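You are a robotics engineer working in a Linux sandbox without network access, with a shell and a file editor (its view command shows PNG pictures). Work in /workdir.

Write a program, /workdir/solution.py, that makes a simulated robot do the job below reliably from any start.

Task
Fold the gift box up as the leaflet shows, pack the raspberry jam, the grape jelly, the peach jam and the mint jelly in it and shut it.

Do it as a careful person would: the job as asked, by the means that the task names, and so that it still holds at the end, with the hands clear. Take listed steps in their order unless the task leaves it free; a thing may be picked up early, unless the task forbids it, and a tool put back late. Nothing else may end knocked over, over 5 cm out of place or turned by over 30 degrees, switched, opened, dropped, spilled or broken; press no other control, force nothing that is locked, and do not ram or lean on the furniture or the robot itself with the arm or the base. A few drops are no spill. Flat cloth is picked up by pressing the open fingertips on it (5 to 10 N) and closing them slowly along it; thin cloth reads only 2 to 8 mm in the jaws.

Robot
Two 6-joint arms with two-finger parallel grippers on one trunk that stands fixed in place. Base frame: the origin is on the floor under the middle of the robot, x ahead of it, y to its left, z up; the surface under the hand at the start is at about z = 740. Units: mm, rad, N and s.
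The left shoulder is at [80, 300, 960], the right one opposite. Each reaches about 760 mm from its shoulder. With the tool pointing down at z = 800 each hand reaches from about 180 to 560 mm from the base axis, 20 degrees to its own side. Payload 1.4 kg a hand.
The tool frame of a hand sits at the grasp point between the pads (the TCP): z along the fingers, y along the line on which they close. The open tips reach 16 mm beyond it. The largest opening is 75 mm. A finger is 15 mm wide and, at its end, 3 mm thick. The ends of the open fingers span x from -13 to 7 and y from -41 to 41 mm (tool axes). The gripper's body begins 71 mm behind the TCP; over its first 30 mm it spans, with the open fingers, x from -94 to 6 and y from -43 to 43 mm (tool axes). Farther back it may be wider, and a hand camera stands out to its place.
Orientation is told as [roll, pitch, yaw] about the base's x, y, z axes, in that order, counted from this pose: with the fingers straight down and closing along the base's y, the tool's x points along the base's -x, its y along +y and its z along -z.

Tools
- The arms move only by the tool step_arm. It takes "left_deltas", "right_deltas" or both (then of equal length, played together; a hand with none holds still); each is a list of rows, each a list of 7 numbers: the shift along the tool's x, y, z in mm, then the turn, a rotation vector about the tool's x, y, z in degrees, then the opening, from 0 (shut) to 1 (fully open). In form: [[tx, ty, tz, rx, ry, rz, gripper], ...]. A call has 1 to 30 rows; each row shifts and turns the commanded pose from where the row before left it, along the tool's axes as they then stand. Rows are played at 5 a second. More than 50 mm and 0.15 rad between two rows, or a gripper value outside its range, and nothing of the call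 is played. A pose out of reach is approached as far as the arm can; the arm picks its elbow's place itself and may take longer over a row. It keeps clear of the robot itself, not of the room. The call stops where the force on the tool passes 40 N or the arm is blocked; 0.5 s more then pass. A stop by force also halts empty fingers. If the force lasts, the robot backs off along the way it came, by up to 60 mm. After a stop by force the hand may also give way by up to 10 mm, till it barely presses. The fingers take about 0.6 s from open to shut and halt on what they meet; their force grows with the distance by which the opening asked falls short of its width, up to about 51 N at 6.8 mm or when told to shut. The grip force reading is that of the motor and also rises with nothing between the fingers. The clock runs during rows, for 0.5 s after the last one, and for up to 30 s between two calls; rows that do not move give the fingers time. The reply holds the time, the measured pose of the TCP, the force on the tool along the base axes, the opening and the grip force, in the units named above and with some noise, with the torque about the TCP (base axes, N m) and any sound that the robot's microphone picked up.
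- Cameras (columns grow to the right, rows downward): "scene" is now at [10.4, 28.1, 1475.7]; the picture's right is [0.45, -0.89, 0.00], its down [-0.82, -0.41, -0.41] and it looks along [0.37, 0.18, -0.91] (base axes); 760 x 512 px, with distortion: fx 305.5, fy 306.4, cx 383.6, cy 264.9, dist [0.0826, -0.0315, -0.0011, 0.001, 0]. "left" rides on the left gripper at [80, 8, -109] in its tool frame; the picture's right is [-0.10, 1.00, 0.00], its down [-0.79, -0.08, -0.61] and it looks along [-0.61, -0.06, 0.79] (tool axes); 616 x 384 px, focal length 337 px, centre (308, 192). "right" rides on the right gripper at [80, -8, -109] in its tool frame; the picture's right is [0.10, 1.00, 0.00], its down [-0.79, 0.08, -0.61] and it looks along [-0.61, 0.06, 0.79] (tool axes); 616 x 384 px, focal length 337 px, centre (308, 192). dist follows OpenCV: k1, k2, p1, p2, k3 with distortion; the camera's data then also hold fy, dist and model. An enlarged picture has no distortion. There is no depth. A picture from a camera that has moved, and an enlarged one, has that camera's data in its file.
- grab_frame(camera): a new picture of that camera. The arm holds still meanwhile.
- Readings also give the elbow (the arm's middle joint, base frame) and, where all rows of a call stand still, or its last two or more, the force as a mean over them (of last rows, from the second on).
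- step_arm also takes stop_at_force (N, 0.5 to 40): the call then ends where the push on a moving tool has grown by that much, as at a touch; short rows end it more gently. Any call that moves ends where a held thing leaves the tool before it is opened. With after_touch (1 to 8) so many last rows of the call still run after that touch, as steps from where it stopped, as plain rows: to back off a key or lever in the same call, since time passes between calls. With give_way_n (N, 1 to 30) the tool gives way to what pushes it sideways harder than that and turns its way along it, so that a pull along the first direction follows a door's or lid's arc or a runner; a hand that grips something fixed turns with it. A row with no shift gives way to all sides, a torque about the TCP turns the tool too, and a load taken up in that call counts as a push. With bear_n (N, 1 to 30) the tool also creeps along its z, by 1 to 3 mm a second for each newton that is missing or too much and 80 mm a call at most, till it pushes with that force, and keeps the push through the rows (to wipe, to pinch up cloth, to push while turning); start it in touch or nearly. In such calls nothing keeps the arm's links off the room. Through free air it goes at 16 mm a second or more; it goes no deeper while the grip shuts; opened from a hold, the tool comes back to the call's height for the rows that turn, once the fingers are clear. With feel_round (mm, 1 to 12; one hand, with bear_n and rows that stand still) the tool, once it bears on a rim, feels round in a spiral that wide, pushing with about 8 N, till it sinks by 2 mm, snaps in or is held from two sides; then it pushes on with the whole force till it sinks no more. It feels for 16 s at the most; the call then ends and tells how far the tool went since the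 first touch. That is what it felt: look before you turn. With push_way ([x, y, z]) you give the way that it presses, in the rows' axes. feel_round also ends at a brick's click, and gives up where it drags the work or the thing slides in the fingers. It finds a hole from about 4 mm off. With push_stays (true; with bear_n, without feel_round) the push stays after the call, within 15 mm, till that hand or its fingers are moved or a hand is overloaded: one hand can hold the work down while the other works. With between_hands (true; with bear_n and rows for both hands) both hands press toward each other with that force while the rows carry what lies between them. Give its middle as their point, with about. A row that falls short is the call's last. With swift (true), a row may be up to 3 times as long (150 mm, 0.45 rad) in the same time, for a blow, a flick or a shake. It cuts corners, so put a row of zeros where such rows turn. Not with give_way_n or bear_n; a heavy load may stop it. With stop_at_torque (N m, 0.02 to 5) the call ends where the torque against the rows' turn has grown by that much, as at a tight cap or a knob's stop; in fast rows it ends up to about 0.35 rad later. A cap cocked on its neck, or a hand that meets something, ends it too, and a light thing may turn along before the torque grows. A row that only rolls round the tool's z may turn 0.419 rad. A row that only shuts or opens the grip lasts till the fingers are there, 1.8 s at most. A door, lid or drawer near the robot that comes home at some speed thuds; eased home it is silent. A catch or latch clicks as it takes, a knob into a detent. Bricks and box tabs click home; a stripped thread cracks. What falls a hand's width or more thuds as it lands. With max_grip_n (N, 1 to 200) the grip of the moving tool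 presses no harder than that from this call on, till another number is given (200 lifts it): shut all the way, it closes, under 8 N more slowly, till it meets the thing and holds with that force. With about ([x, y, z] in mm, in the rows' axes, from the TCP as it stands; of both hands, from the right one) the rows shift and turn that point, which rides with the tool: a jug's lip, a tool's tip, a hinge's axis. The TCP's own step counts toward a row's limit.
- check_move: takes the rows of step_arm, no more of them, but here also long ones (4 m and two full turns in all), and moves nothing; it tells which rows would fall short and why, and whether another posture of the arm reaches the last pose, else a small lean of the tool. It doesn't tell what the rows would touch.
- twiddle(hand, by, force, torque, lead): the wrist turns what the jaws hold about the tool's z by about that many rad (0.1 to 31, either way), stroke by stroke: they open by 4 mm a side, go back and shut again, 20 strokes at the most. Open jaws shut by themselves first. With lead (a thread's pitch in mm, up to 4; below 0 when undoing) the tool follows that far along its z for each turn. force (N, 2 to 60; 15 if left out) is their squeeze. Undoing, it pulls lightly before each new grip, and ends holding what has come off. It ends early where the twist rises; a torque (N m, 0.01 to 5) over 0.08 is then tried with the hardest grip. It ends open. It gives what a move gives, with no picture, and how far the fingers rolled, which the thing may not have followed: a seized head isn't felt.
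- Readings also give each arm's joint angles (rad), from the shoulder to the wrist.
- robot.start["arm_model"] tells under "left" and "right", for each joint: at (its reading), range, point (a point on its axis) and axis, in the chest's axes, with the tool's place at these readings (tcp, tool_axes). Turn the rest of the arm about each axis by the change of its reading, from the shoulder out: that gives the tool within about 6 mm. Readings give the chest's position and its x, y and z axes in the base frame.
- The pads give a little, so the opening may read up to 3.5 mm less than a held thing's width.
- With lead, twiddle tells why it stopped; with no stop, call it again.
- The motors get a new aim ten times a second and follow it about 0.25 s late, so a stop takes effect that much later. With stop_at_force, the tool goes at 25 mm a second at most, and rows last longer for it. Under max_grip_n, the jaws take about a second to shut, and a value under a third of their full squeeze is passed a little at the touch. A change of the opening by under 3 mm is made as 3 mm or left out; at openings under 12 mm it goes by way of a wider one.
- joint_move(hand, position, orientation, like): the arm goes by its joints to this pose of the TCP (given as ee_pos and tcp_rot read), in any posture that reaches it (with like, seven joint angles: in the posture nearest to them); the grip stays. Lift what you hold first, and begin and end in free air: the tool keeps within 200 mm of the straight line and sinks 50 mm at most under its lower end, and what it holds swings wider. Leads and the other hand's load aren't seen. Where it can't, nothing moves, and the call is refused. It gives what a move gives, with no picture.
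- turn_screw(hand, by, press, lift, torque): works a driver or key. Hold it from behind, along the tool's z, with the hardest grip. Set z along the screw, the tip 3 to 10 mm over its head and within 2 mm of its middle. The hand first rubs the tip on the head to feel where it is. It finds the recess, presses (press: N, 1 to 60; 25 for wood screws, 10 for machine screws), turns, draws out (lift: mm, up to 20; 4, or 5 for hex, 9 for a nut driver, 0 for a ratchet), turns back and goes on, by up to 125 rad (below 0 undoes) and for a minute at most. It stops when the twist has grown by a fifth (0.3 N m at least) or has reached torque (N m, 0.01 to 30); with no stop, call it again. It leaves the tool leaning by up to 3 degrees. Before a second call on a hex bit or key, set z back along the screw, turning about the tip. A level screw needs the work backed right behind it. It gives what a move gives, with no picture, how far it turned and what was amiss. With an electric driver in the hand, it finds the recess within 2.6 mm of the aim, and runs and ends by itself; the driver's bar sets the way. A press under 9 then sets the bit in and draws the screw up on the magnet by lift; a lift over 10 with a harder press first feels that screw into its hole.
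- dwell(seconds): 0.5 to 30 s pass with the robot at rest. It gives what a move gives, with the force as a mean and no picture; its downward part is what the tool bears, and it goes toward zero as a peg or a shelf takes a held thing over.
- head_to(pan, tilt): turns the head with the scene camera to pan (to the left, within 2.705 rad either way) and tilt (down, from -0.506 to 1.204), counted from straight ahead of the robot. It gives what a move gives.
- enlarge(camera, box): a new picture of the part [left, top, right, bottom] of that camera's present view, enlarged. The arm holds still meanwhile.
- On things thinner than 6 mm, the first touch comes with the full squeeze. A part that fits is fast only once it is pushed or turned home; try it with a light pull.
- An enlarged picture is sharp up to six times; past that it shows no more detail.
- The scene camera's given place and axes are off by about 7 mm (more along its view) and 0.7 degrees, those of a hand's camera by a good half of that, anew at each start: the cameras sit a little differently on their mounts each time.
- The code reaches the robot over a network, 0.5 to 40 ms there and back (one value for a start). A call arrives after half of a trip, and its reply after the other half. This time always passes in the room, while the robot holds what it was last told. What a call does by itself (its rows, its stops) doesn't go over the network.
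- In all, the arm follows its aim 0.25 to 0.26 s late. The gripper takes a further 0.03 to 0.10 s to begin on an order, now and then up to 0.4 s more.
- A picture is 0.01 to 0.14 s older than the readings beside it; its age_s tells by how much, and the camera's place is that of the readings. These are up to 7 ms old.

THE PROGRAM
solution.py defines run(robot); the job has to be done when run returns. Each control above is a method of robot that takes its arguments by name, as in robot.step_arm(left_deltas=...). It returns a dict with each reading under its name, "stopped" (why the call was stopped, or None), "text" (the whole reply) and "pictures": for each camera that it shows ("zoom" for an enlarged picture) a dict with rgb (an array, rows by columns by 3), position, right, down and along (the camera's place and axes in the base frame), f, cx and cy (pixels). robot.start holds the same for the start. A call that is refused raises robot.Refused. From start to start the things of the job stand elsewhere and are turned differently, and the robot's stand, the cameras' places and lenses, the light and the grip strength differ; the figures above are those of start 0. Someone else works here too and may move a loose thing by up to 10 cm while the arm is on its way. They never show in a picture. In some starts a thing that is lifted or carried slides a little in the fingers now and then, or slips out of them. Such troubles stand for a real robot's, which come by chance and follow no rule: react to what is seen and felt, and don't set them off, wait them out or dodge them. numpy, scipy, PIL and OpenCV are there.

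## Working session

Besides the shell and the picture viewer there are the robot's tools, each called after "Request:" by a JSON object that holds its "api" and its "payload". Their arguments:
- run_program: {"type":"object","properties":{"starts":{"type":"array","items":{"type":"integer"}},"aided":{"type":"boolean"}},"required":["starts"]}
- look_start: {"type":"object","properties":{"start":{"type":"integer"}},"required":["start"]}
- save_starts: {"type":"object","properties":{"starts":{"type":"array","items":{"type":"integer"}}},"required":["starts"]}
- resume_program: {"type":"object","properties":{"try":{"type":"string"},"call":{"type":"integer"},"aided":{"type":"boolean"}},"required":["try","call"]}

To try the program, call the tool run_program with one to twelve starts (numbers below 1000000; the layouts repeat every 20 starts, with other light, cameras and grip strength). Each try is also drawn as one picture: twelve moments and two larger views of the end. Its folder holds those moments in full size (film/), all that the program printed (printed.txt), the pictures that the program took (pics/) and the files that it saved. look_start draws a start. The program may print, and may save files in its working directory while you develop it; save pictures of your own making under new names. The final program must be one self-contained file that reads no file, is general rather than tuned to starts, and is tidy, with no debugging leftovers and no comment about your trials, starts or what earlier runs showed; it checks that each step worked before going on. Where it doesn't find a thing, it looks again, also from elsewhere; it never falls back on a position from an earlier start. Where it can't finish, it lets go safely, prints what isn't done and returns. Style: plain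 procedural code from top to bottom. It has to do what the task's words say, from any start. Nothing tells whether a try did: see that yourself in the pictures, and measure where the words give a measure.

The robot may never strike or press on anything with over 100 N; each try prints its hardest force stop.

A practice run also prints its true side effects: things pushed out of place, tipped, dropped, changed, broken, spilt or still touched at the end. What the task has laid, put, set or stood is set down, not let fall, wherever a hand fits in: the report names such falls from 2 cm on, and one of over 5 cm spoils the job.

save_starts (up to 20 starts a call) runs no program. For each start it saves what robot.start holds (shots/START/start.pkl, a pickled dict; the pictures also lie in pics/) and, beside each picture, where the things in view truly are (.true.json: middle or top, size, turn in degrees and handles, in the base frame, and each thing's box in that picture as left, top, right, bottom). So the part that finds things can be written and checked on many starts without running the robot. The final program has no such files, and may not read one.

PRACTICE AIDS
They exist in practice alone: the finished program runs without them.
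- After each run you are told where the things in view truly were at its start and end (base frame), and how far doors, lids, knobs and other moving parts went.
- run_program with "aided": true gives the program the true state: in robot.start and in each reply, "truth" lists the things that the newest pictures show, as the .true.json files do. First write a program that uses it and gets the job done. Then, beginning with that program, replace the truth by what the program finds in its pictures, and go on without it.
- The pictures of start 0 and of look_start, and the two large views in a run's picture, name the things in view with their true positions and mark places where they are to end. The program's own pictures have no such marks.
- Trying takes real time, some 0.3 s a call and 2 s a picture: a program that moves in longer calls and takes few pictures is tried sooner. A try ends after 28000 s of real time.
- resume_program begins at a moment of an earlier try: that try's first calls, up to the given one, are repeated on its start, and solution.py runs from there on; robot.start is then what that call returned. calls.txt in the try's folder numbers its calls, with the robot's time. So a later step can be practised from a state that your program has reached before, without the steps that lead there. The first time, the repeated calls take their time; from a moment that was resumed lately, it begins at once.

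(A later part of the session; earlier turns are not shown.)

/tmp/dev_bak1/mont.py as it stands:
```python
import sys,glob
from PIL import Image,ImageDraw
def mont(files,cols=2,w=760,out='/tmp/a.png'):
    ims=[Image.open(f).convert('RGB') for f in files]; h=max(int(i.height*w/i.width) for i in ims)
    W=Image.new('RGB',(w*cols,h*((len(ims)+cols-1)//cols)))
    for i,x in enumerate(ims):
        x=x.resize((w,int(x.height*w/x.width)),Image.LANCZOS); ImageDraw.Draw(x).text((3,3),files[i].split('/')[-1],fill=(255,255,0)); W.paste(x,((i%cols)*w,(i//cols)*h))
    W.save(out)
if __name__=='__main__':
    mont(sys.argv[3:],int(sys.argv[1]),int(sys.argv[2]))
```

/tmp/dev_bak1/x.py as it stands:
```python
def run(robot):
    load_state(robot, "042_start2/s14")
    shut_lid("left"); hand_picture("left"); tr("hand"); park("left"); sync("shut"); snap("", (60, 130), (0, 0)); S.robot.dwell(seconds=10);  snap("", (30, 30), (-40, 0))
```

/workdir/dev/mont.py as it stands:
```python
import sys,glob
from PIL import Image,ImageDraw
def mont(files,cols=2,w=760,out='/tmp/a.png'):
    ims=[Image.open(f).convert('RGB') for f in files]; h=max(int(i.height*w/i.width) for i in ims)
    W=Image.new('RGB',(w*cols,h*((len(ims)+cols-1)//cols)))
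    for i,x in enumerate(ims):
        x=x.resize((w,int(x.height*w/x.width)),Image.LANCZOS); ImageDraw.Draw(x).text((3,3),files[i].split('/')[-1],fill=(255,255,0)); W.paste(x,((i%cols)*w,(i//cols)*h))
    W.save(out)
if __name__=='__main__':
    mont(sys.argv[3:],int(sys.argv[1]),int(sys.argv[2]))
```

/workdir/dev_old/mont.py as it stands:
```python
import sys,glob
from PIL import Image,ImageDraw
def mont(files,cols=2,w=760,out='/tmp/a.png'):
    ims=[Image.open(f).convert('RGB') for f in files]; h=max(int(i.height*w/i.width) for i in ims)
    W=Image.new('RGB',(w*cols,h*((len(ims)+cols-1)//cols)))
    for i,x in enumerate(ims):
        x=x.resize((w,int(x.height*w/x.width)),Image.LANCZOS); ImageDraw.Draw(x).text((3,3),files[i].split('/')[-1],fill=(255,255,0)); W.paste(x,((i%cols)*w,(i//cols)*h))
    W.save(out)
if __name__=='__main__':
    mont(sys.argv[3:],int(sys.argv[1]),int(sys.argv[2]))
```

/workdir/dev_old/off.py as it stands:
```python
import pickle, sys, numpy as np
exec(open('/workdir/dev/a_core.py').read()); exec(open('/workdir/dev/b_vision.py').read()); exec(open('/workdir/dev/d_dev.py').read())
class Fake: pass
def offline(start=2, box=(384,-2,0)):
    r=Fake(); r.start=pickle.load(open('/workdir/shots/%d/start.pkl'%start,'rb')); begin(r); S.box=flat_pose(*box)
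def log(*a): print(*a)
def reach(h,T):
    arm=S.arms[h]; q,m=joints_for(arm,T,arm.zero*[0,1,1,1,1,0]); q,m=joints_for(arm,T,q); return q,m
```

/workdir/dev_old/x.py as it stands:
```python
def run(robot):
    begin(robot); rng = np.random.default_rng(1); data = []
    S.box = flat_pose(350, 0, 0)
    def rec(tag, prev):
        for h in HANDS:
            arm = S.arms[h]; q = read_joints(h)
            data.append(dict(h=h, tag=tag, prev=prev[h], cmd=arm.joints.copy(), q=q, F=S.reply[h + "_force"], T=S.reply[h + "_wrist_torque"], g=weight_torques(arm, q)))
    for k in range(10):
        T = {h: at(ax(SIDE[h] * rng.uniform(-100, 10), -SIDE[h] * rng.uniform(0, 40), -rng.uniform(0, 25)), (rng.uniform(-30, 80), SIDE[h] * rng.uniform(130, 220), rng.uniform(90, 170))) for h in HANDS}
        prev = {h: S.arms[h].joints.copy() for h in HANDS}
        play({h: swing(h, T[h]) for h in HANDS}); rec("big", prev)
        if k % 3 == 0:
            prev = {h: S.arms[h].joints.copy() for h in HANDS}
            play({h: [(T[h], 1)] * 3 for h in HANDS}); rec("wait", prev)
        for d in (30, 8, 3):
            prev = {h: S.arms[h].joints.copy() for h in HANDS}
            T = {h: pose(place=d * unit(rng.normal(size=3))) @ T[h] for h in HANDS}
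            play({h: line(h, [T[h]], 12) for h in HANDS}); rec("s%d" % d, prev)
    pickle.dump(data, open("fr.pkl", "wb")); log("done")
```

```bash
cd /workdir; ls runs/078_start210/pics | grep png | tail -14; cat dev/c_0look.py; cat dev/off.py
```

```text
496_zoom.png
497_zoom.png
498_zoom.png
501_right.png
503_right.png
514_zoom.png
515_zoom.png
516_zoom.png
517_zoom.png
539_zoom.png
561_zoom.png
578_zoom.png
586_zoom.png
593_zoom.png


# ---------------------------------------------------------------- the box in pictures

MAP_MIDDLE = 270


def make_blank_map():
    """The flat blank with a pixel to the mm: which panel lies there, or -1."""
    chart = np.full((2 * MAP_MIDDLE, 2 * MAP_MIDDLE), -1, np.int32)
    for index, panel in enumerate(PANELS.values()):
        cv2.fillPoly(chart, [np.int32((panel.outline[:, ::-1] + MAP_MIDDLE) * 16)], index, shift=4)
    return chart


BLANK_MAP = make_blank_map()


def panel_at(points):
    cells = np.clip(points[..., :2] + MAP_MIDDLE + 0.5, 0, 2 * MAP_MIDDLE - 1).astype(int)
    return BLANK_MAP[cells[..., 0], cells[..., 1]]


def make_cut_edges():
    """Points along the blank's cut edges, the outward direction at each, and the panel it belongs to."""
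    rows = []
    for index, panel in enumerate(PANELS.values()):
        points, normals = along_outline(panel.outline, 3.0)
        normals = normals * -np.sign(cv2.contourArea(np.float32(panel.outline), True))
        rows += [[*point, CARD / 2, *normal, 0, index] for point, normal in zip(points, normals) if panel_at(point + normal) < 0]
    rows = np.array(rows)
    return rows[:, :3], rows[:, 3:6], rows[:, 6].astype(int)


CUTS, CUT_NORMALS, CUT_PANELS = make_cut_edges()
FACES = [(index, np.c_[panel.outline, np.full(len(panel.outline), z)])
         for index, panel in enumerate(PANELS.values()) for z in (0, CARD)]
FACE_CORNERS = np.vstack([corners for _, corners in FACES])
FACE_PANELS = np.concatenate([[index] * len(corners) for index, corners in FACES])
FACE_ENDS = np.cumsum([len(corners) for _, corners in FACES])[:-1]


def box_clues(picture):
    """How much each pixel looks like card, and like one of its cut edges, where the flutes show as dashes.

    The card that is drawn on the leaflet doesn't count, and off the table it has to be redder than the wooden floor.
    """
    rgb = cv2.GaussianBlur(picture["rgb"].astype(np.float32), (0, 0), 0.6)
    red = redness(picture)
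    white = (rgb[..., 2] > 0.8 * rgb[..., 0]) & (red > -0.06)
    dy, dx = np.gradient(np.log(rgb[..., 0] + 15))
    xx, xy, yy = (cv2.GaussianBlur(product, (0, 0), 1.3) for product in (dx * dx, dx * dy, dy * dy))
    dashes = np.minimum(np.sqrt(np.maximum((xx + yy) / 2 - np.hypot((xx - yy) / 2, xy), 0)) / 0.1, 1)
    dashes[cv2.morphologyEx(cv2.erode(np.uint8(white), np.ones((3, 3))), cv2.MORPH_DILATE, np.ones((13, 13))) > 0] = 0.15
    most = np.ones(red.shape, np.float32)
    for u, v in np.clip(project(picture, picture["at"], S.drawings), -1e4, 1e4):
        cv2.circle(most, (int(u), int(v)), int(picture["f"] / 50), 0, -1)
    table = cv2.morphologyEx(np.uint8(red < -0.1), cv2.MORPH_OPEN, np.ones((5, 5)))
    if table.any():
        cv2.fillConvexPoly(table, cv2.convexHull(cv2.findNonZero(table)), 1)
    card = np.where(table, (red + 0.03) / 0.12, np.maximum((red - 0.125) / 0.05, -0.6))
    return np.where(white, -1, np.clip(card, -1, most)).astype(np.float32), dashes


def box_match(picture, clues, place, angles):
    """How well the box, placed (x, y, yaw) and folded like that, explains a picture: by its outline and its cut edges."""
    card, dashes = clues
    frames = flat_pose(*place) @ np.array(list(panel_frames(angles).values())[1:])
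    axes, origins, camera = frames[:, :3, :3], frames[:, :3, 3], picture["at"]
    corners = np.einsum("nij,nj->ni", axes[FACE_PANELS], FACE_CORNERS) + origins[FACE_PANELS]
    shape = np.zeros(card.shape, np.uint8)
    for face in np.split(np.int32((project(picture, camera, corners) - 0.5) * 16), FACE_ENDS):
        cv2.fillPoly(shape, [face], 1, shift=4)
    points = np.einsum("nij,nj->ni", axes[CUT_PANELS], CUTS) + origins[CUT_PANELS]
    rays = unit(camera[:3, 3] - points)
    facing = (np.einsum("nij,nj->ni", axes[CUT_PANELS], CUT_NORMALS) * rays).sum(1)
    points, rays, facing = (values[facing > 0.3] for values in (points, rays, facing))
    starts, ways = (points - origins[:, None]) @ axes, rays @ axes
    lengths = (CARD / 2 - starts[..., 2]) / (ways[..., 2] + 1e-9)
    hidden = ((panel_at(starts + lengths[..., None] * ways) == np.arange(len(PANELS))[:, None]) & (lengths > 2)).any(0)
    edges = (facing * (sample(dashes, project(picture, camera, points)) - 0.2))[~hidden].sum()
    pixel = np.linalg.norm(camera[:3, 3] - origins[0]) / picture["f"]
    return cv2.mean(card, shape)[0] * cv2.countNonZero(shape) * pixel ** 2 + 40 * edges


def climb(merit, values, ways, steps):
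    """Raise the merit by going one way at a time, in ever smaller steps."""
    best = merit(values)
    for step in steps:
        for _ in range(6):
            before = best
            for way in ways:
                for change in (step * way, -step * way):
                    while (score := merit(values + change)) > best:
                        values, best = values + change, score
            if best == before:
                break
    return values


def fit_box(picture, names):
    """The box's place and angles in a picture. The named creases may stand anyhow, the others about as last known."""
    clues = box_clues(picture)
    free = [name for name in PANELS if name not in ("floor", *S.locked)
            and (name in names or S.angles.get(name, 0) > 5 or name == "lid" and "back" in S.locked)]
    known = np.array([*S.box[:2, 3], yaw_of(S.box)] + [S.angles.get(name, 0) for name in free])
    doubt = np.array([0, 0, 0] + [0.3 if name in names else 2.0 for name in free])
    unit_ways = dict(zip(["x", "y", "yaw"] + free, np.eye(len(known))))
    slide = [unit_ways["x"], unit_ways["y"], 0.3 * unit_ways["yaw"]]
    x, front, back = (unit_ways.get(name, np.zeros(len(known))) for name in ("x", "front", "back"))
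    together = [x - 0.9 * front, x + 0.33 * back, x - 0.9 * front + 0.33 * back, back - 0.7 * front - 0.5 * x]
    ways = slide + ([] if "back" in S.locked else together) + [1.5 * unit_ways[name] for name in free]

    def angles_of(values):
        angles = dict(zip(free, values[3:]), **S.locked)
        for hand in HANDS:
            if angles.get(hand + " outer", 0) > 78:
                angles.update({hand + " top": 83, hand + " inner": 97})
        return {**angles, "floor": angles["back"] if 0 < angles.get("back", 0) < 45 else 0}

    def merit(values):
        return (box_match(picture, clues, values[:3], angles_of(values)) - doubt @ np.abs(values - known)
                - 100 * np.clip(-values[3:], 0, None).sum())

    results = []
    for seed in (None, 50, 12)[:3 if names else 1]:
        values = np.where([seed is not None and name in names for name in unit_ways], seed or 0, known)
        for steps in ((24, 8, 3), (2,)):
            values = climb(merit, values, slide, steps)
            for name in (name for name in (*names, "front", "back", "lid", "tuck") if name in free):
                way = unit_ways[name]
                values = max([values] + [values + (angle - values @ way) * way for angle in np.arange(0, 126, 2.5)], key=merit)
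            values = climb(merit, values, ways, (2, 1))
        results.append(values)
    values = climb(merit, max(results, key=merit), ways, (0.4,))
    return flat_pose(*values[:3]), angles_of(values)


def box_points(angles=None):
    """Points all over the box, in the room's frame."""
    frames = panel_frames(S.angles if angles is None else angles)
    return np.vstack([carry(S.box @ frames[name], panel.grid) for name, panel in PANELS.items()])


def look(*names):
    """Park the hands and see where the box is and how it is folded."""
    park(*HANDS)
    for _ in range(3):
        points = np.vstack([box_points(), box_points({**S.angles, **dict.fromkeys(names, 0)})])
        picture = scene_picture(np.vstack([points + [35, 35, 0], points - [35, 35, 0]]))
        guess = (S.box, dict(S.angles))  # dev
        before, (S.box, S.angles) = S.box, fit_box(picture, names)
        log_look(picture, guess, names)  # dev
        if apart(before, S.box)[0] < 25:
            return
import pickle, sys, glob, numpy as np
for f in ['/workdir/dev/a_core.py']+sorted(glob.glob('/workdir/dev/b_*.py'))+sorted(glob.glob('/workdir/dev/c_*.py'))+['/workdir/dev/d_dev.py']: exec(open(f).read())
from PIL import Image, ImageDraw
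class Fake: Refused=Exception
def offline(start=2, box=(350,0,0)):
    r=Fake(); r.start=pickle.load(open('/workdir/shots/%d/start.pkl'%start,'rb')); begin(r); S.box=flat_pose(*box); S.angles={}
def log(*a): print(*a)
def reach2(h,T):
    arm=S.arms[h]; q,m=joints_for(arm,T,arm.zero*[0,1,1,1,1,0]); q,m=joints_for(arm,T,q); return q,m
def _box(x0,x1,y0,y1,z0,z1,d=5):
    g=np.stack(np.meshgrid(*[np.linspace(a,b,max(2,int(abs(b-a)/d)+1)) for a,b in((x0,x1),(y0,y1),(z0,z1))],indexing='ij'),-1)
    m=np.zeros(g.shape[:3],bool); m[[0,-1]]=m[:,[0,-1]]=m[:,:,[0,-1]]=True; return g[m]
def _finger():
    P=[]
    for z in np.arange(16,-63,-2.0):
        x0=np.interp(-z,[-16,5,32,52,62],[-6,-21,-47,-90,-90]); t=np.interp(-z,[-16,10,52,62],[2.8,6,21,21])
        for x in np.linspace(x0,6,max(3,int((6-x0)/3))): P+= [(x,0,z),(x,t,z)]
    return np.array(P)
FING=_finger()
def hand_parts(h,gap):
    cyl=np.array([(-44+29*np.cos(a),29*np.sin(a),z) for a in np.arange(0,6.28,.2) for z in np.arange(-83,-141,-6)])
    return {'f+':FING+[0,gap/2,0],'f-':FING*[1,-1,1]-[0,gap/2,0],'body':np.vstack([_box(-94,6,-43,43,-83,-62),cyl,_box(-80,-8,-36,36,-205,-140,8)]),
            'cam':np.vstack([_box(66,94,8*SIDE[h]-14,8*SIDE[h]+14,-134,-106),_box(-15,70,-5+4*SIDE[h],5+4*SIDE[h],-132,-120)])}
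def panel_dist(name,frame,pts):
    p=carry(inverse(frame),pts); o=PANELS[name].outline; a=o; b=np.roll(o,-1,0); d=b-a
    w=p[:,None,:2]-a; t=np.clip((w*d).sum(2)/(d*d).sum(1),0,1); e=np.linalg.norm(w-t[...,None]*d,axis=2).min(1)
    cross=((a[:,1]>p[:,1:2])!=(b[:,1]>p[:,1:2]))&(p[:,:1]<a[:,0]+(p[:,1:2]-a[:,1])*d[:,0]/np.where(d[:,1]==0,1e-9,d[:,1]))
    e=np.where(cross.sum(1)%2==1,-e,e); z=np.abs(p[:,2]-1.5)-1.5
    return np.where((e<0)&(z<0),np.maximum(e,z),np.hypot(np.maximum(e,0),np.maximum(z,0)))
def _cyl(p,a,t0,t1,r):
    u=unit(np.cross(a,[.3,.5,.8])); v=np.cross(a,u)
    return np.array([p+a*t+rr*(u*np.cos(f)+v*np.sin(f)) for t in np.linspace(t0,t1,max(3,int((t1-t0)/10))) for f in np.arange(0,6.28,.3) for rr in ((r,r/2,0) if t in (t0,t1) else (r,))])
def arm_parts(h,T):
    q,m=reach2(h,T); tool,p,a=chain(S.arms[h],q); I=inverse(tool)
    d=np.linalg.norm(p[2]-p[3])
    return {'wrist':carry(I,np.vstack([_cyl(p[4],a[4],-68,34,32),_cyl(p[3],a[3],-35,35,36)])),'fore':carry(I,_cyl(p[3],(p[2]-p[3])/d,0,d,35))}
def all_parts(h,T,gap):
    P=hand_parts(h,gap); P['body']=P['body'][P['body'][:,2]>-141]; return {**P,**arm_parts(h,T)}
def clear(h,T,gap,angles,lim=8,tag='',base=np.eye(4),other=None):
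    F=panel_frames(angles); B=inverse(S.box)@T; out=[]
    for k,P in all_parts(h,T,gap).items():
        p=carry(B,P)
        if p[:,2].min()<lim: out.append('%s/table %.0f'%(k,p[:,2].min()))
        for n in PANELS:
            d=panel_dist(n,base@F[n],p)
            if d.min()<lim: out.append('%s/%s %.0f%s'%(k,abbr(n),d.min(),'' if k[:2] not in ('f+','f-') else '@z%.0f'%P[d.argmin(),2]))
    if other is not None:
        o=np.vstack([carry(other[1],P) for P in all_parts(*other).values()]); m=np.vstack([carry(T,P) for P in all_parts(h,T,gap).values()])
        out.append('hands %.0f'%(cKDTree(o).query(m)[0].min()))
    q,m=reach2(h,T); arm=S.arms[h]; mar=np.minimum(q-arm.limits[:,0],arm.limits[:,1]-q); w=chain(arm,q)[1][3]
    print(tag,h[0],('MISS %.0f '%m if m>1 else '')+'j%d %.2f'%(mar.argmin(),mar.min()),'q2 %.2f'%q[2],'w',w.round(0),'|',', '.join(out))
def draw(items,angles,out='/tmp/a.png',sc=1.5):
    """items: [(hand,T,gap)]; three views"""
    F=panel_frames(angles); W=Image.new('RGB',(1500,900),'white'); D=ImageDraw.Draw(W)
    views=[lambda p:(450-p[...,1]*sc,330-p[...,2]*sc),lambda p:(1180+p[...,0]*sc,330-p[...,2]*sc),lambda p:(450-p[...,1]*sc,700-p[...,0]*sc)]
    for v in views:
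        for i,(h,T,g) in enumerate(items):
            for P in hand_parts(h,g).values():
                u,w=v(carry(inverse(S.box)@T,P)); D.point(list(zip(u,w)),fill=['blue','red','green','purple'][i%4])
        for n,p in PANELS.items():
            u,w=v(carry(F[n],np.c_[p.outline,np.full(len(p.outline),1.5)])); D.polygon(list(zip(u,w)),outline='brown')
    W.save(out)
def pushed(h,T,gap,A,name,lo=0,hi=181):
    """angle to which the hand drives this crease (scan from above)"""
    B=inverse(S.box)@T; P=carry(B,np.vstack([v for k,v in hand_parts(h,gap).items() if k in ('f+','f-')]))
    names=[n for n in PANELS if n==name or PANELS[n].parent==name and 'ear' not in n or name=='back' and n=='tuck' or name.endswith('outer') and n==name.replace('outer','inner')]
    for a in np.arange(hi,lo,-2):
        F=panel_frames({**A,name:a})
        if min(panel_dist(n,F[n],P).min() for n in names)<0.3: return a+1
    return lo
import json,time
def loadpic(f):
    p=json.load(open(f[:-4]+'.json')); p['rgb']=np.array(Image.open(f).convert('RGB')); p['at']=told_pose(p); return p
```

View /workdir/runs/078_start210/film.png

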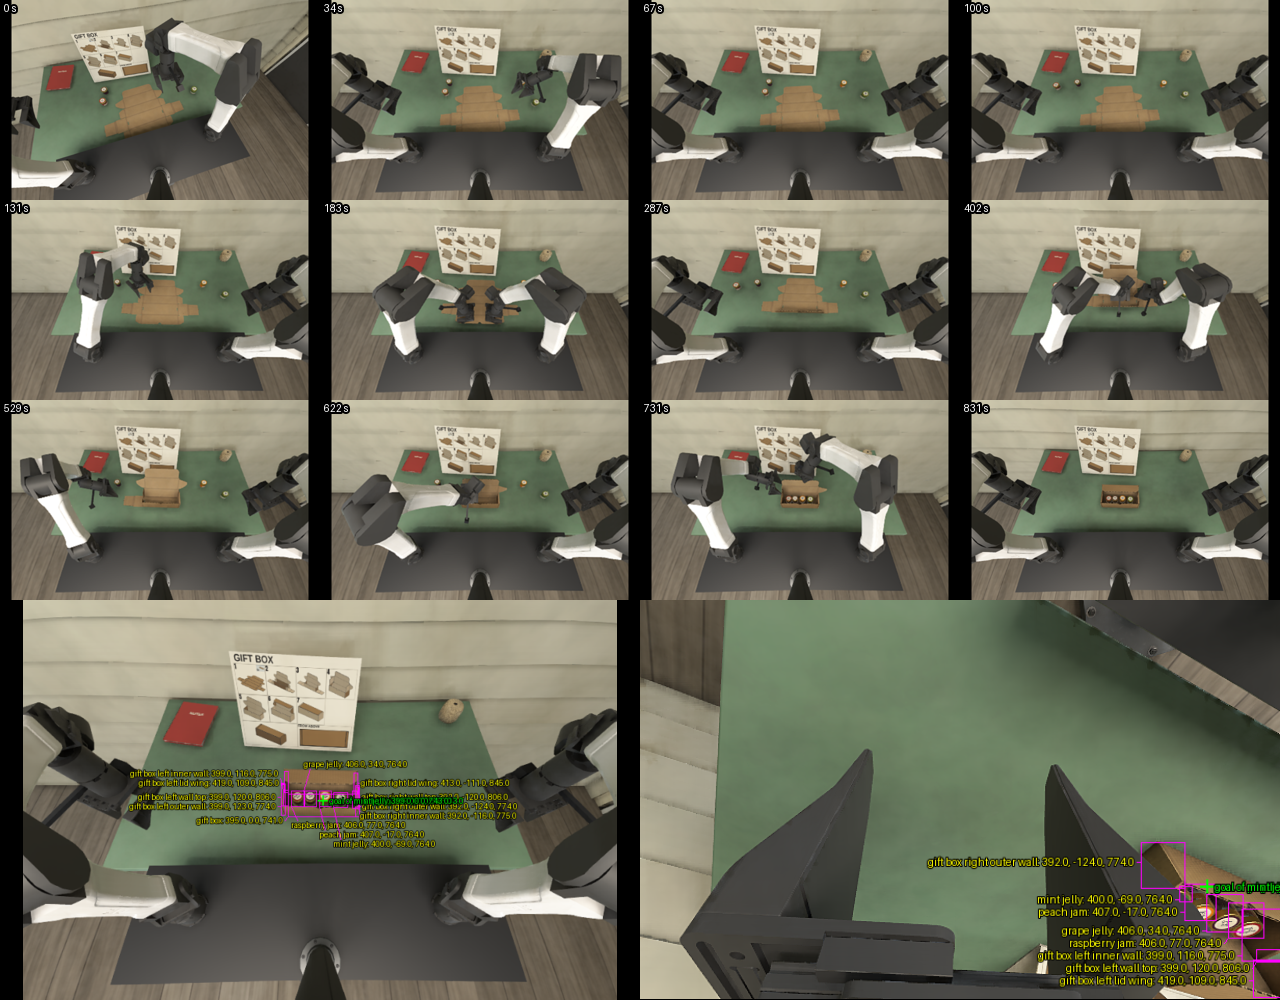

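```bash
cd /workdir; p=runs/078_start210/pics; python3 dev/mont.py 2 640 $p/561_zoom.png $p/578_zoom.png $p/586_zoom.png $p/593_zoom.png
```

```text
(no output)
```

View /tmp/a.png

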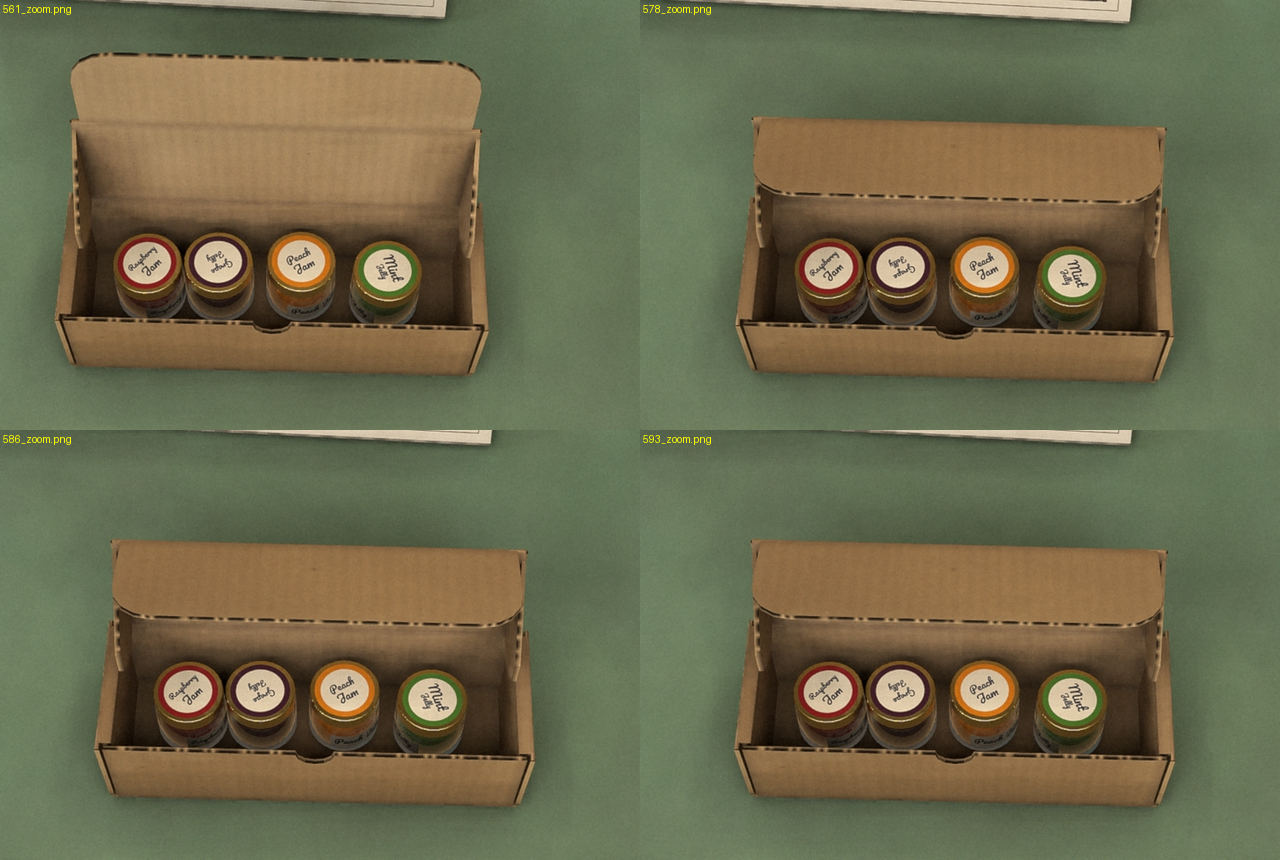

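```bash
cd /workdir; ls dev; cat dev/d_dev.py; ls runs/077_start125 | head -80; cat dev/x.py
```

```text
a_core.py
b_vision.py
b_wthings.py
c_0box.py
c_0look.py
c_1way.py
c_2jars.py
c_3fold.py
c_5lid.py
c_7main.py
calfit.py
calmodel.py
d_dev.py
dry.py
ed.py
final.py
final_v1.txt
geo.py
lib0.py
lidview.py
lookall.py
looktest.py
lytest.py
mont.py
off.py
rect.py
rect2.py
showims.py
sighttest.py
x.py
x_cal.py
x_drop.py
x_front.py
x_hand.py
x_lay.py
x_now.py
x_side.py


import pickle, time, os
np.set_printoptions(precision=1, suppress=True, linewidth=200)
def log(*a):
    s = "%6.1f " % S.reply["t"] + " ".join(("%.1f" % x if isinstance(x, float) else str(x)) for x in a)
    with open("log.txt", "a") as f: f.write(s + "\n")
def where(hand, point=TIP):
    """Where a point of the tool is, in the box's frame."""
    return carry(inverse(S.box) @ tool_now(hand, True), point)


class Counted:
    def __init__(s, robot, n=0): s._r = robot; s.n = n; s.start = robot.start; s.Refused = robot.Refused
    def __getattr__(s, k):
        f = getattr(s._r, k)
        def g(*a, **kw):
            s.n += 1; return f(*a, **kw)
        return g
def save_state(name):
    d = {k: v for k, v in vars(S).items() if k not in ("robot",)}; d["calls"] = S.robot.n
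    d["reply"] = {k: v for k, v in S.reply.items() if k != "pictures"}
    for a in S.arms.values():
        if a.lens: a.lens = {k: v for k, v in a.lens.items() if k != "rgb"}
    pickle.dump(d, open(name + ".pkl", "wb"))
    log("SAVED", name, "call", S.robot.n)
def load_state(robot, path):
    vars(S).update(pickle.load(open("/workdir/runs/" + path + ".pkl", "rb"))); S.robot = Counted(robot, S.calls)
    if not hasattr(S, "locked"): S.locked = {}; S.drawings = S.leaflet[sample(redness(S.wide), project(S.wide, S.wide["at"], S.leaflet)) > 0.12]
    S.lying = getattr(S, "lying", None); S.missed = getattr(S, "missed", None)
    for a in S.arms.values(): a.load = getattr(a, "load", None)
    if not hasattr(S, "gains"): S.gains = {c: colour_gains({"rgb": cv2.imread("/workdir/runs/%s/pics/000_%s.png" % (path.split("/")[0], c))[..., ::-1]}) for c in ("scene", *HANDS)}
def reuse(robot, path):
    """take an earlier calibration of the same start"""
    begin(Counted(robot)); old = pickle.load(open("/workdir/runs/" + path + ".pkl", "rb"))
    for k in ("box", "scene_error", "wide"): setattr(S, k, old[k])
    for h in HANDS:
        for k in ("fit", "eye"): setattr(S.arms[h], k, getattr(old["arms"][h], k))
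        take_stock(h)
    S.robot.head_to(pan=0.0, tilt=1.12); S.angles = {}
def short(n):
    n = n.replace("gift box ", "").replace("wall top", "top").replace(" wall", "").replace("lid wing", "wing").replace(" flap", "")
    return n
def abbr(n): return "".join(w[0].upper() for w in n.split()) if " " in n else n
def truth_angles(): return {short(x["name"]): x["now"] for x in S.reply.get("truth", []) if "now" in x}
def tr(tag=""):
    b = [x for x in S.reply.get("truth", []) if x["name"] == "gift box"]
    log(tag, "TRUTH", (b[0]["centre"], b[0]["yaw"], b[0]["tilt"]) if b else "", ang())
SEEN = {}
def ang(*names):
    return " ".join("%s=%.0f" % (abbr(k), v) for k, v in sorted(truth_angles().items()) if k in names or not names and abs(v - SEEN.get(k, 0)) > 1.4 and SEEN.update({k: v}) is None)
def heard():
    s = [l for l in S.reply["text"].split("\n") if not l.startswith(("t:", "left_", "right_", "chest", "head", "left joints", "right joints", "stop"))]
    return " | ".join(x[:80] for x in s if x.strip())
def v3(v): return ','.join('%d' % round(x) for x in v)
def st(h, tag="", point=TIP):
    B = inverse(S.box); now = where(h, point); aim = carry(B @ S.arms[h].aim, point)
    log(tag, h[0], v3(now), "e", v3(aim - now), "F", v3(felt(h)), "g%.0f" % gap_now(h), ang(), bx(), heard())
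LASTBOX = [None]
def bx():
    b = [x for x in S.reply.get("truth", []) if x["name"] == "gift box"]
    if not b: return ""
    now = np.array([*b[0]["centre"][:2], (b[0]["yaw"] + 180) % 180 - 90])
    if LASTBOX[0] is not None and np.abs(now - LASTBOX[0]).max() < 2: return ""
    LASTBOX[0] = now; return "BOX " + v3(now)
def snap(tag="", r=(170, 260), c=(40, 0)):
    scene_picture(carry(S.box, [[c[0] + x, c[1] + y, 30] for x in (-r[0], r[0]) for y in (-r[1], r[1])])); tr(tag)
def cs(a): return np.cos(np.radians(a)), np.sin(np.radians(a))
def sync(tag=""):
    """box pose and angles from the truth"""
    snap(tag); t = {x["name"]: x for x in S.reply["truth"]}; S.angles.update(truth_angles())
    if "gift box" not in t: return log("no box in truth")
    b = t["gift box"]
    yaws = [b["yaw"] + 90 if b["yaw"] < 0 else b["yaw"] - 90]
    for n in ("gift box front wall", "gift box back wall"):
        if n in t: yaws.append(np.degrees(np.arctan(-t[n]["axis"][0] / t[n]["axis"][1])))
    S.box = flat_pose(b["centre"][0], b["centre"][1], np.mean(yaws))
def true_jars():
    for x in S.reply["truth"]:
        if x["name"][-3:] in ("jam", "lly") and x["name"][0] in S.jars: S.jars[x["name"][0]] = tuple(x["centre"][:2])
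def jars_now():
    log([(x["name"][:5], v3(carry(inverse(S.box), x["centre"]))) for x in S.reply["truth"] if x["name"][-3:] in ("jam", "lly")])
VERBOSE = False

def log_look(picture, guess, names):
    A = truth_angles(); b = [x for x in S.reply.get("truth", []) if x["name"] == "gift box"]
    box = flat_pose(*b[0]["centre"][:2], (b[0]["yaw"] + 180) % 180 - 90) if b else S.box
    pickle.dump(dict(picture=picture, guess=guess, names=names, box=box, angles=dict(S.angles), seen=A), open("look_%04d.pkl" % S.robot.n, "wb"))
    log("LOOK", v3([*S.box[:2, 3], yaw_of(S.box)]), "true", v3([*box[:2, 3], yaw_of(box)]), " ".join("%s=%.0f%s" % (abbr(k), v, "(%.0f)" % A[k] if k in A else "") for k, v in S.angles.items()
        if k in names or v and k in ("floor", "front", "back", "lid", "tuck") or k in A and abs(A[k] - v) > 8))


def peek(hand):
    h = other(hand); side = SIDE[hand]
    fly({h: at(tool_axes(90 * side, 22 * side), (-2, side * 30, 85))}, FULL_GAP)
    p = hand_picture(h); u, v = project(p, p["at"], carry(S.box, [0, 115 * side, 5]))
    note(S.robot.enlarge(camera=h, box=[int(u - 48), int(v - 30), int(u + 48), int(v + 30)])); tr("peek")

def tab(hand, tag=""):
    A = truth_angles(); names = [hand + " " + n for n in ("outer", "top", "inner")]
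    if not all(n in A for n in names): return log(tag, "tab unseen", list(A))
    p = carry(panel_frames({n: A[n] for n in names})[names[2]], [0, 261.3 * SIDE[hand], 1.5])
    log(tag, "tab y %.2f z %.2f" % (abs(p[1]), p[2]), "top %.1f" % A[names[1]], "hand", v3(where(hand)), "F", v3(felt(hand)), "g%.1f" % gap_now(hand), "N%.0f" % S.reply[hand + "_grip_force"], heard())

def auto_state(robot, name):
    import glob
    for f in sorted(glob.glob("/workdir/runs/*/%s.pkl" % name))[::-1]:
        r = pickle.load(open(f, "rb"))["reply"]
        if abs(r["t"] - robot.start["t"]) < 1.5 and np.allclose(r["left_joint angles"], robot.start["left_joint angles"], atol=0.004) and np.allclose(r["right_joint angles"], robot.start["right_joint angles"], atol=0.004):
            load_state(robot, f[14:-4]); return log("state", f)
    raise RuntimeError("no state")
bend_the_left_wing0.pkl
bend_the_right_wing0.pkl
bend_the_tuck_flap0.pkl
cal.pkl
calls.txt
film
film.png
lock_the_left_side_wall0.pkl
lock_the_right_side_wall0.pkl
log.txt
look_0149.pkl
look_0163.pkl
look_0190.pkl
look_0227.pkl
look_0233.pkl
look_0267.pkl
look_0301.pkl
look_0331.pkl
look_0337.pkl
look_0370.pkl
look_0378.pkl
look_0392.pkl
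look_0408.pkl
look_0425.pkl
look_0442.pkl
look_0458.pkl
look_0475.pkl
look_0500.pkl
look_0522.pkl
look_0540.pkl
look_0567.pkl
look_0570.pkl
pack_all_the_jars0.pkl
pack_all_the_jars1.pkl
pack_all_the_jars2.pkl
pack_all_the_jars3.pkl
pack_all_the_jars4.pkl
pics
printed.txt
raise_the_back_wall0.pkl
raise_the_front_wall0.pkl
raise_the_front_wall1.pkl
raise_the_front_wall2.pkl
set_the_back_wall_upright0.pkl
shut_the_lid0.pkl
slide_the_blank_into_reach0.pkl
slide_the_box_into_reach0.pkl
solution.py
stand_the_jars_aside0.pkl
stand_the_jars_aside1.pkl
turn_the_left_ears_in0.pkl
turn_the_right_ears_in0.pkl
def run(robot):
    begin(Counted(robot))
    work_through(STEPS)
```

```bash
cd /workdir; cat dev/b_vision.py
```

```text
# ---------------------------------------------------------------- cameras

# The left half of the flat blank's outline, from the thumb notch round to the tuck flap.
HALF_OUTLINE = [
    (-95.8, 0), (-96.6, 4), (-98.8, 7.4), (-102.2, 9.7), (-106.2, 10.5), (-106.2, 121.3), (-104.5, 121.3),
    (-104, 132.5), (-88.8, 157.5), (-48.8, 157.5), (-45, 154), (-43.3, 154), (-43.3, 189.5), (-39.5, 189.5),
    (-36.3, 258.3), (-9, 258.3), (-8, 261.3), (8, 261.3), (9, 258.3), (36.3, 258.3), (39.5, 189.5), (43.3, 189.5),
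    (43.3, 154), (45, 154), (48.8, 157.5), (88.8, 157.5), (104, 132.5), (104.5, 121.3), (109, 121.3), (112.5, 131),
    (120, 143.5), (131, 156), (142.5, 168.5), (160.5, 168.5), (180, 113.3), (186.5, 113.3), (186.5, 108), (224, 108),
    (234, 105.5), (241, 99), (244.5, 90), (245, 84)]
OUTLINE = np.array(HALF_OUTLINE + [(x, -y) for x, y in HALF_OUTLINE[:0:-1]], float)
CARD = 3.0
HEAD_TILT = 1.12
TABLE_TINT = np.array([-0.185, 0, -0.235])
TIP_CORNERS = np.array([[6.2, 39.0, TIP_Z], [6.2, -39.0, TIP_Z]])


def along_outline(corners, step):
    """Points spread along a clockwise outline, and the outward direction at each."""
    points, normals = [], []
    for a, b in zip(corners, np.roll(corners, -1, 0)):
        count = max(1, int(np.linalg.norm(b - a) / step))
        direction = unit(b - a)
        points += [a + (k + 0.5) / count * (b - a) for k in range(count)]
        normals += [[-direction[1], direction[0]]] * count
    return np.array(points), np.array(normals)


def told_pose(picture):
    return pose(nearest_rotation(np.array([picture["right"], picture["down"], picture["along"]]).T), picture["position"])


def project(picture, camera, points):
    """Pixel coordinates (a pixel's middle is at a half) of points, for a camera at that pose."""
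    local = carry(inverse(camera), points)
    depth = np.maximum(local[..., 2], 1.0)
    x, y = local[..., 0] / depth, local[..., 1] / depth
    if picture.get("dist") is not None:
        k1, k2, p1, p2, k3 = picture["dist"]
        r = np.minimum(x * x + y * y, 2.6)
        gain = 1 + r * (k1 + r * (k2 + r * k3))
        x, y = x * gain + 2 * p1 * x * y + p2 * (r + 2 * x * x), y * gain + p1 * (r + 2 * y * y) + 2 * p2 * x * y
    return np.stack([picture["cx"] + picture["f"] * x, picture["cy"] + picture.get("fy", picture["f"]) * y], -1)


def on_level(picture, camera, pixels, height):
    """Where the rays through pixels of an undistorted picture meet a level plane."""
    pixels = np.asarray(pixels, float)
    rays = np.concatenate([(pixels - [picture["cx"], picture["cy"]]) / picture["f"], np.ones_like(pixels[..., :1])], -1)
    rays = rays @ camera[:3, :3].T
    return camera[:3, 3] + rays * (height - camera[2, 3]) / np.minimum(rays[..., 2:], -1e-3)


def sample(image, pixels, outside=0.0):
    return map_coordinates(image, [pixels[..., 1] - 0.5, pixels[..., 0] - 0.5], order=1, cval=outside)


def redness(picture):
    """Positive on card, negative on the green table, near zero on the robot and the walls."""
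    rgb = picture["rgb"].astype(np.float32)
    return cv2.GaussianBlur((rgb[..., 0] - rgb[..., 1]) / (rgb.mean(2) + 10), (0, 0), 0.8)


def colour_gains(picture):
    """The gains that take a camera's colour cast out, judged by the greenest thing in its picture, the table."""
    rgb = cv2.blur(picture["rgb"].astype(np.float32), (7, 7)).reshape(-1, 3)
    tints = np.log((rgb + 2) / (rgb[:, 1:2] + 2))[rgb[:, 1] > 0.4 * np.median(rgb[:, 1])]
    table = np.median(tints[tints[:, 0] < np.percentile(tints[:, 0], 4) + 0.05], axis=0)
    return np.exp(np.clip(TABLE_TINT - table, -0.2, 0.2))


def take_picture(camera, corners=None):
    """A new picture, or an enlarged part of one, without the camera's colour cast."""
    if corners is None:
        picture = note(S.robot.grab_frame(camera=camera))["pictures"][camera]
    else:
        picture = note(S.robot.enlarge(camera=camera, box=corners))["pictures"]["zoom"]
    return {**picture, "rgb": np.uint8(np.clip(picture["rgb"] * S.gains[camera] + 0.5, 0, 255))}


def hand_eye(arm, fit=None):
    fit = arm.fit if fit is None else fit
    return arm.eye @ pose(turn(np.radians(fit[EYE_TURN])), fit[EYE_SHIFT])


def hand_picture(hand):
    """A new picture of a hand's camera, with the camera's true pose under "at"."""
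    picture, arm = take_picture(hand), S.arms[hand]
    if arm.eye is None:
        arm.eye = inverse(read_pose(hand)) @ told_pose(picture)
    picture["at"] = tool_now(hand) @ hand_eye(arm)
    return picture


def scene_picture(points=None):
    """A new picture of the head's camera, enlarged round the points if there are any."""
    if points is None:
        S.wide = picture = take_picture("scene")
    else:
        pixels = project(S.wide, S.wide["at"], points)
        size = np.array(S.wide["rgb"].shape[1::-1], float)
        half = min(max(np.ptp(pixels, axis=0) / size), 1) * size / 2
        middle = np.clip((pixels.min(0) + pixels.max(0)) / 2, half, size - half)
        picture = take_picture("scene", [int(value) for value in np.r_[middle - half, middle + half]])
    picture["at"] = told_pose(picture) @ S.scene_error
    return picture


def turn_head(pan):
    """Turn the head and return the picture from there."""
    note(S.robot.head_to(pan=pan, tilt=HEAD_TILT))
    return scene_picture()


def from_above(picture, image, xs, ys, height):
    """The image redrawn on a level grid: rows along xs, columns along ys."""
    grid = np.stack(np.meshgrid(xs, ys, [height], indexing="ij"), -1)[:, :, 0]
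    pixels = (project(picture, picture["at"], grid) - 0.5).astype(np.float32)
    return cv2.remap(image, pixels[..., 0], pixels[..., 1], cv2.INTER_LINEAR)


def spot_blank(picture):
    """Rough pose of the flat blank anywhere on the table."""
    cell = 4.0
    xs, ys = np.arange(-150, 950, cell), np.arange(-750, 750, cell)
    view = np.clip(from_above(picture, redness(picture), xs, ys, TABLE + CARD) / 0.15, -1, 1)
    best = (-1, None)
    for yaw in np.arange(-46, 47, 2.0):
        corners = OUTLINE @ rot_z(yaw)[:2, :2].T / cell + 75
        inside = cv2.fillPoly(np.zeros((151, 151), np.uint8), [np.int32(corners[:, ::-1] * 16)], 1, shift=4)
        kernel = np.ones((9, 9), np.uint8)
        model = 2.0 * inside - cv2.dilate(inside, kernel) - 0.8 * cv2.erode(inside, kernel)
        score = cv2.matchTemplate(view, model.astype(np.float32), cv2.TM_CCORR) / np.abs(model).sum()
        row, column = np.unravel_index(score.argmax(), score.shape)
        if score.max() > best[0]:
            best = (score.max(), flat_pose(xs[row + 75], ys[column + 75], yaw))
    return best[1]


def nudged(camera, change):
    """The camera turned about itself (300 units a radian) and shifted."""
    return pose(turn(change[:3] / 300) @ camera[:3, :3], camera[:3, 3] + change[3:])


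def fit_camera(picture, camera):
    """Pose of the camera in the flat blank's frame, from a guess. Also how sure it is, and the edge points seen."""
    points, normals = along_outline(OUTLINE, 2.0)
    red = redness(picture)
    rgb = picture["rgb"].astype(np.float32)
    near = np.ones((7, 7), np.uint8)
    border = (cv2.dilate(np.uint8((red > 0.08) & (rgb[..., 1] > 1.1 * rgb[..., 2])), near)
              & cv2.dilate(np.uint8(red < -0.08), near)
              & (np.uint8(red > 0) - cv2.erode(np.uint8(red > 0), np.ones((3, 3), np.uint8))))
    pixels = np.argwhere(border)[::4, ::-1] + 0.5
    if len(pixels) < 30:
        return camera, np.zeros((6, 6)), 0
    tree, change = cKDTree(points), np.zeros(6)

    def on_blank(change):
        return on_level(picture, nudged(camera, change), pixels, 2.0)[:, :2]

    for reach in (20, 20, 14, 10, 10, 7, 5, 4, 3, 2, 2, 1, 1):
        distance, index = tree.query(on_blank(change))
        close = distance < 3 * reach + 2
        change = least_squares(
            lambda c: np.r_[((on_blank(c) - points[index]) * normals[index]).sum(1)[close], 0.05 * c],
            change, loss="cauchy", f_scale=reach / 1.5, max_nfev=6).x
    for reach in (6, 5):
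        camera = nudged(camera, change)
        facing = ((camera[:2, 3] - points) * normals).sum(1) > 0
        edge = np.c_[points, np.where(facing, 0, CARD)]
        spots = project(picture, camera, edge)
        run = project(picture, camera, edge + np.c_[normals[:, 1], -normals[:, 0], np.zeros(len(edge))]) - spots
        across = unit(np.c_[run[:, 1], -run[:, 0]] + 1e-9)
        steps = np.arange(-reach, reach + 0.01, 0.25)
        probes = spots[:, None] + steps[:, None] * across[:, None]
        colour, profile = sample(red, probes), sample(rgb[..., 1] - rgb[..., 0], probes)
        seen = (colour[:, :4].mean(1) > 0.08) & (colour[:, -4:].mean(1) < -0.08)
        low, high = profile[:, :4].mean(1, keepdims=True), profile[:, -4:].mean(1, keepdims=True)
        found = spots + across * (reach + 0.125 - 0.25 * np.clip((profile - low) / (high - low + 1e-6), 0, 1).sum(1))[:, None]
        result = least_squares(
            lambda c: np.r_[((project(picture, nudged(camera, c), edge) - found) * across).sum(1)[seen], 0.02 * c],
            np.zeros(6), loss="cauchy", f_scale=0.5)
        change = result.x
    return nudged(camera, change), result.jac.T @ result.jac / 4, int((np.abs(result.fun[:-6]) < 1).sum())


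def find_fingertips(picture, eye):
    """Pixels of the open fingers' outer corners, or None where they don't stand out."""
    found = []
    for u, v in project(picture, eye, TIP_CORNERS):
        left, top = int(u - 35), int(v - 35)
        patch = picture["rgb"][top:top + 80, left:left + 70, 1].astype(np.float32)
        patch = cv2.GaussianBlur(cv2.resize(patch, None, fx=4, fy=4, interpolation=cv2.INTER_CUBIC), (0, 0), 1.5)
        _, labels = cv2.connectedComponents(np.uint8(patch < (np.percentile(patch[-60:], 15) + np.median(patch[:40])) / 2))
        rows, columns = np.nonzero(labels == np.bincount(labels[-1], minlength=2)[1:].argmax() + 1)
        if len(rows) < 1500 or rows.min() < 8:
            return None
        found.append([left + (columns[rows < rows.min() + 8].mean() + 0.5) / 4, top + rows.min() / 4])
    return np.array(found)


# ---------------------------------------------------------------- calibration

def refit_arm(arm):
    """Fit the arm's errors to the views that its camera has had of the blank and of its own fingertips."""
    def misses(fit):
        parts = [(fit - USUAL) / SPREAD]
        eye = hand_eye(arm, fit)
        for joints, torques, seen, weight in arm.views:
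            camera = true_pose(arm, joints, fit, torques) @ eye
            parts.append(weight @ np.r_[300 * rotvec(camera[:3, :3] @ seen[:3, :3].T), camera[:3, 3] - seen[:3, 3]])
        if arm.tips:
            parts.append((project(arm.lens, eye, TIP_CORNERS) - np.median(arm.tips, axis=0)).ravel() / 0.5)
        return np.concatenate(parts)

    arm.fit = least_squares(misses, arm.fit, x_scale=SPREAD, loss="soft_l1", f_scale=2.0, max_nfev=12).x


def view_blank(hand):
    """Add a view of the flat blank to the hand's calibration, if it shows enough of its edge."""
    arm = S.arms[hand]
    picture = hand_picture(hand)
    camera, sureness, count = fit_camera(picture, inverse(S.box) @ picture["at"])
    tips = find_fingertips(picture, hand_eye(arm, USUAL))
    if tips is not None:
        arm.lens, arm.tips = picture, arm.tips + [tips]
    if count < 120:
        return
    to_room = np.kron(np.eye(2), S.box[:3, :3])
    doubt = to_room @ np.linalg.inv(sureness) @ to_room.T + np.diag([0.5, 0.5, 0.5, 0.6, 0.6, 0.6]) ** 2
    joints = read_joints(hand)
    arm.views.append((joints, weight_torques(arm, joints), S.box @ camera, np.linalg.cholesky(np.linalg.inv(doubt)).T))
    refit_arm(arm)
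    arm.aim = true_pose(arm, arm.joints)
    log(hand, "view", count, tips is not None)


def viewing_pose(hand, yaw, lean_x, lean_y, spot, height):
    """A pose at that height from which the hand's camera sees the spot of the box just above its fingertips."""
    side = SIDE[hand]
    axes = rot_x(side * lean_x) @ rot_y(lean_y) @ rot_z(side * yaw) @ DOWN
    ray, eye = axes @ unit([-0.45, 0, 0.89]), axes @ [80, 0, -109]
    target = carry(S.box, [spot[0], side * spot[1], 0])
    return pose(axes, target - ray * (height + eye[2]) / -ray[2] - eye)


VIEWS = [(0, 0, 0, (40, 90), 210), (-60, 0, 0, (40, 90), 160), (-100, -10, 0, (20, 130), 130),
         (-45, 15, -25, (20, 110), 130), (0, -40, 0, (0, 130), 130), (40, 0, 15, (40, 120), 130),
         (0, 0, -10, (60, 140), 110), (-80, -25, 15, (-30, 90), 130), (-20, 0, 0, (-20, -60), 150)]


def park_pose(hand):
    return pose(rot_z(-20 * SIDE[hand]) @ DOWN, [230, 450 * SIDE[hand], 960])


def park(*hands):
    targets = {hand: park_pose(hand) for hand in hands if apart(S.arms[hand].aim, park_pose(hand))[0] > 30}
    if targets:
        fly(targets, FULL_GAP)


def blank_picture():
    return scene_picture(carry(S.box, [[x, y, 0] for x in (-125, 265) for y in (-280, 280)]))


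def find_blank():
    """Find the flat blank with the head's camera. Returns the picture and that camera's pose in the blank's frame."""
    for pan in (0.0, 0.4, -0.4):
        S.box = spot_blank(turn_head(pan))
        picture = blank_picture()
        camera, _, count = fit_camera(picture, inverse(S.box) @ picture["at"])
        if count > 300:
            seen = picture["at"] @ inverse(camera)
            S.box = flat_pose(seen[0, 3], seen[1, 3], yaw_of(seen))
            log("blank", S.box[:2, 3], yaw_of(S.box), count)
            return picture, camera
    raise Trouble("the flat box isn't to be seen")


def survey():
    """Find the blank and trim the pose of the head's camera by it, since it lies on the table."""
    S.gains = {camera: colour_gains(S.robot.start["pictures"][camera]) for camera in ("scene", *HANDS)}
    park(*HANDS)
    S.scene_error = np.eye(4)
    picture, camera = find_blank()
    S.scene_error = inverse(picture["at"]) @ S.box @ camera
    picture = turn_head(0.0)
    S.leaflet = spot_leaflet(picture)
    S.drawings = S.leaflet[sample(redness(picture), project(picture, picture["at"], S.leaflet)) > 0.12]
    log("leaflet", S.leaflet[S.leaflet[:, 2] < 741][[0, -1], :2].tolist() if len(S.leaflet) else None)
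    find_jars()


def calibrate(views):
    """Show the flat blank to both hands' cameras. If it was moved meanwhile, those views are taken again."""
    for _ in range(3):
        before, kept = S.box, {hand: (list(arm.views), arm.fit) for hand, arm in S.arms.items()}
        for hand, arm in S.arms.items():
            for view in views:
                targets = [viewing_pose(hand, *view[:3], spot, view[4]) for spot in (view[3], (20, 190), (150, 130))]
                targets = [target for target in targets if reach(hand, target)[1] > 0 and target[0, 3] > 190]
                if targets:
                    fly({hand: targets[0]}, FULL_GAP)
                    view_blank(hand)
            park(hand)
        find_blank()
        if max(apart(before, S.box) / np.array([2, 0.5])) < 1 and all(len(arm.views) > 2 for arm in S.arms.values()):
            return
        for hand, arm in S.arms.items():
            arm.views, arm.fit = kept[hand]
            take_stock(hand)
    raise Trouble("the hands' cameras didn't get a steady view of the flat box")
```

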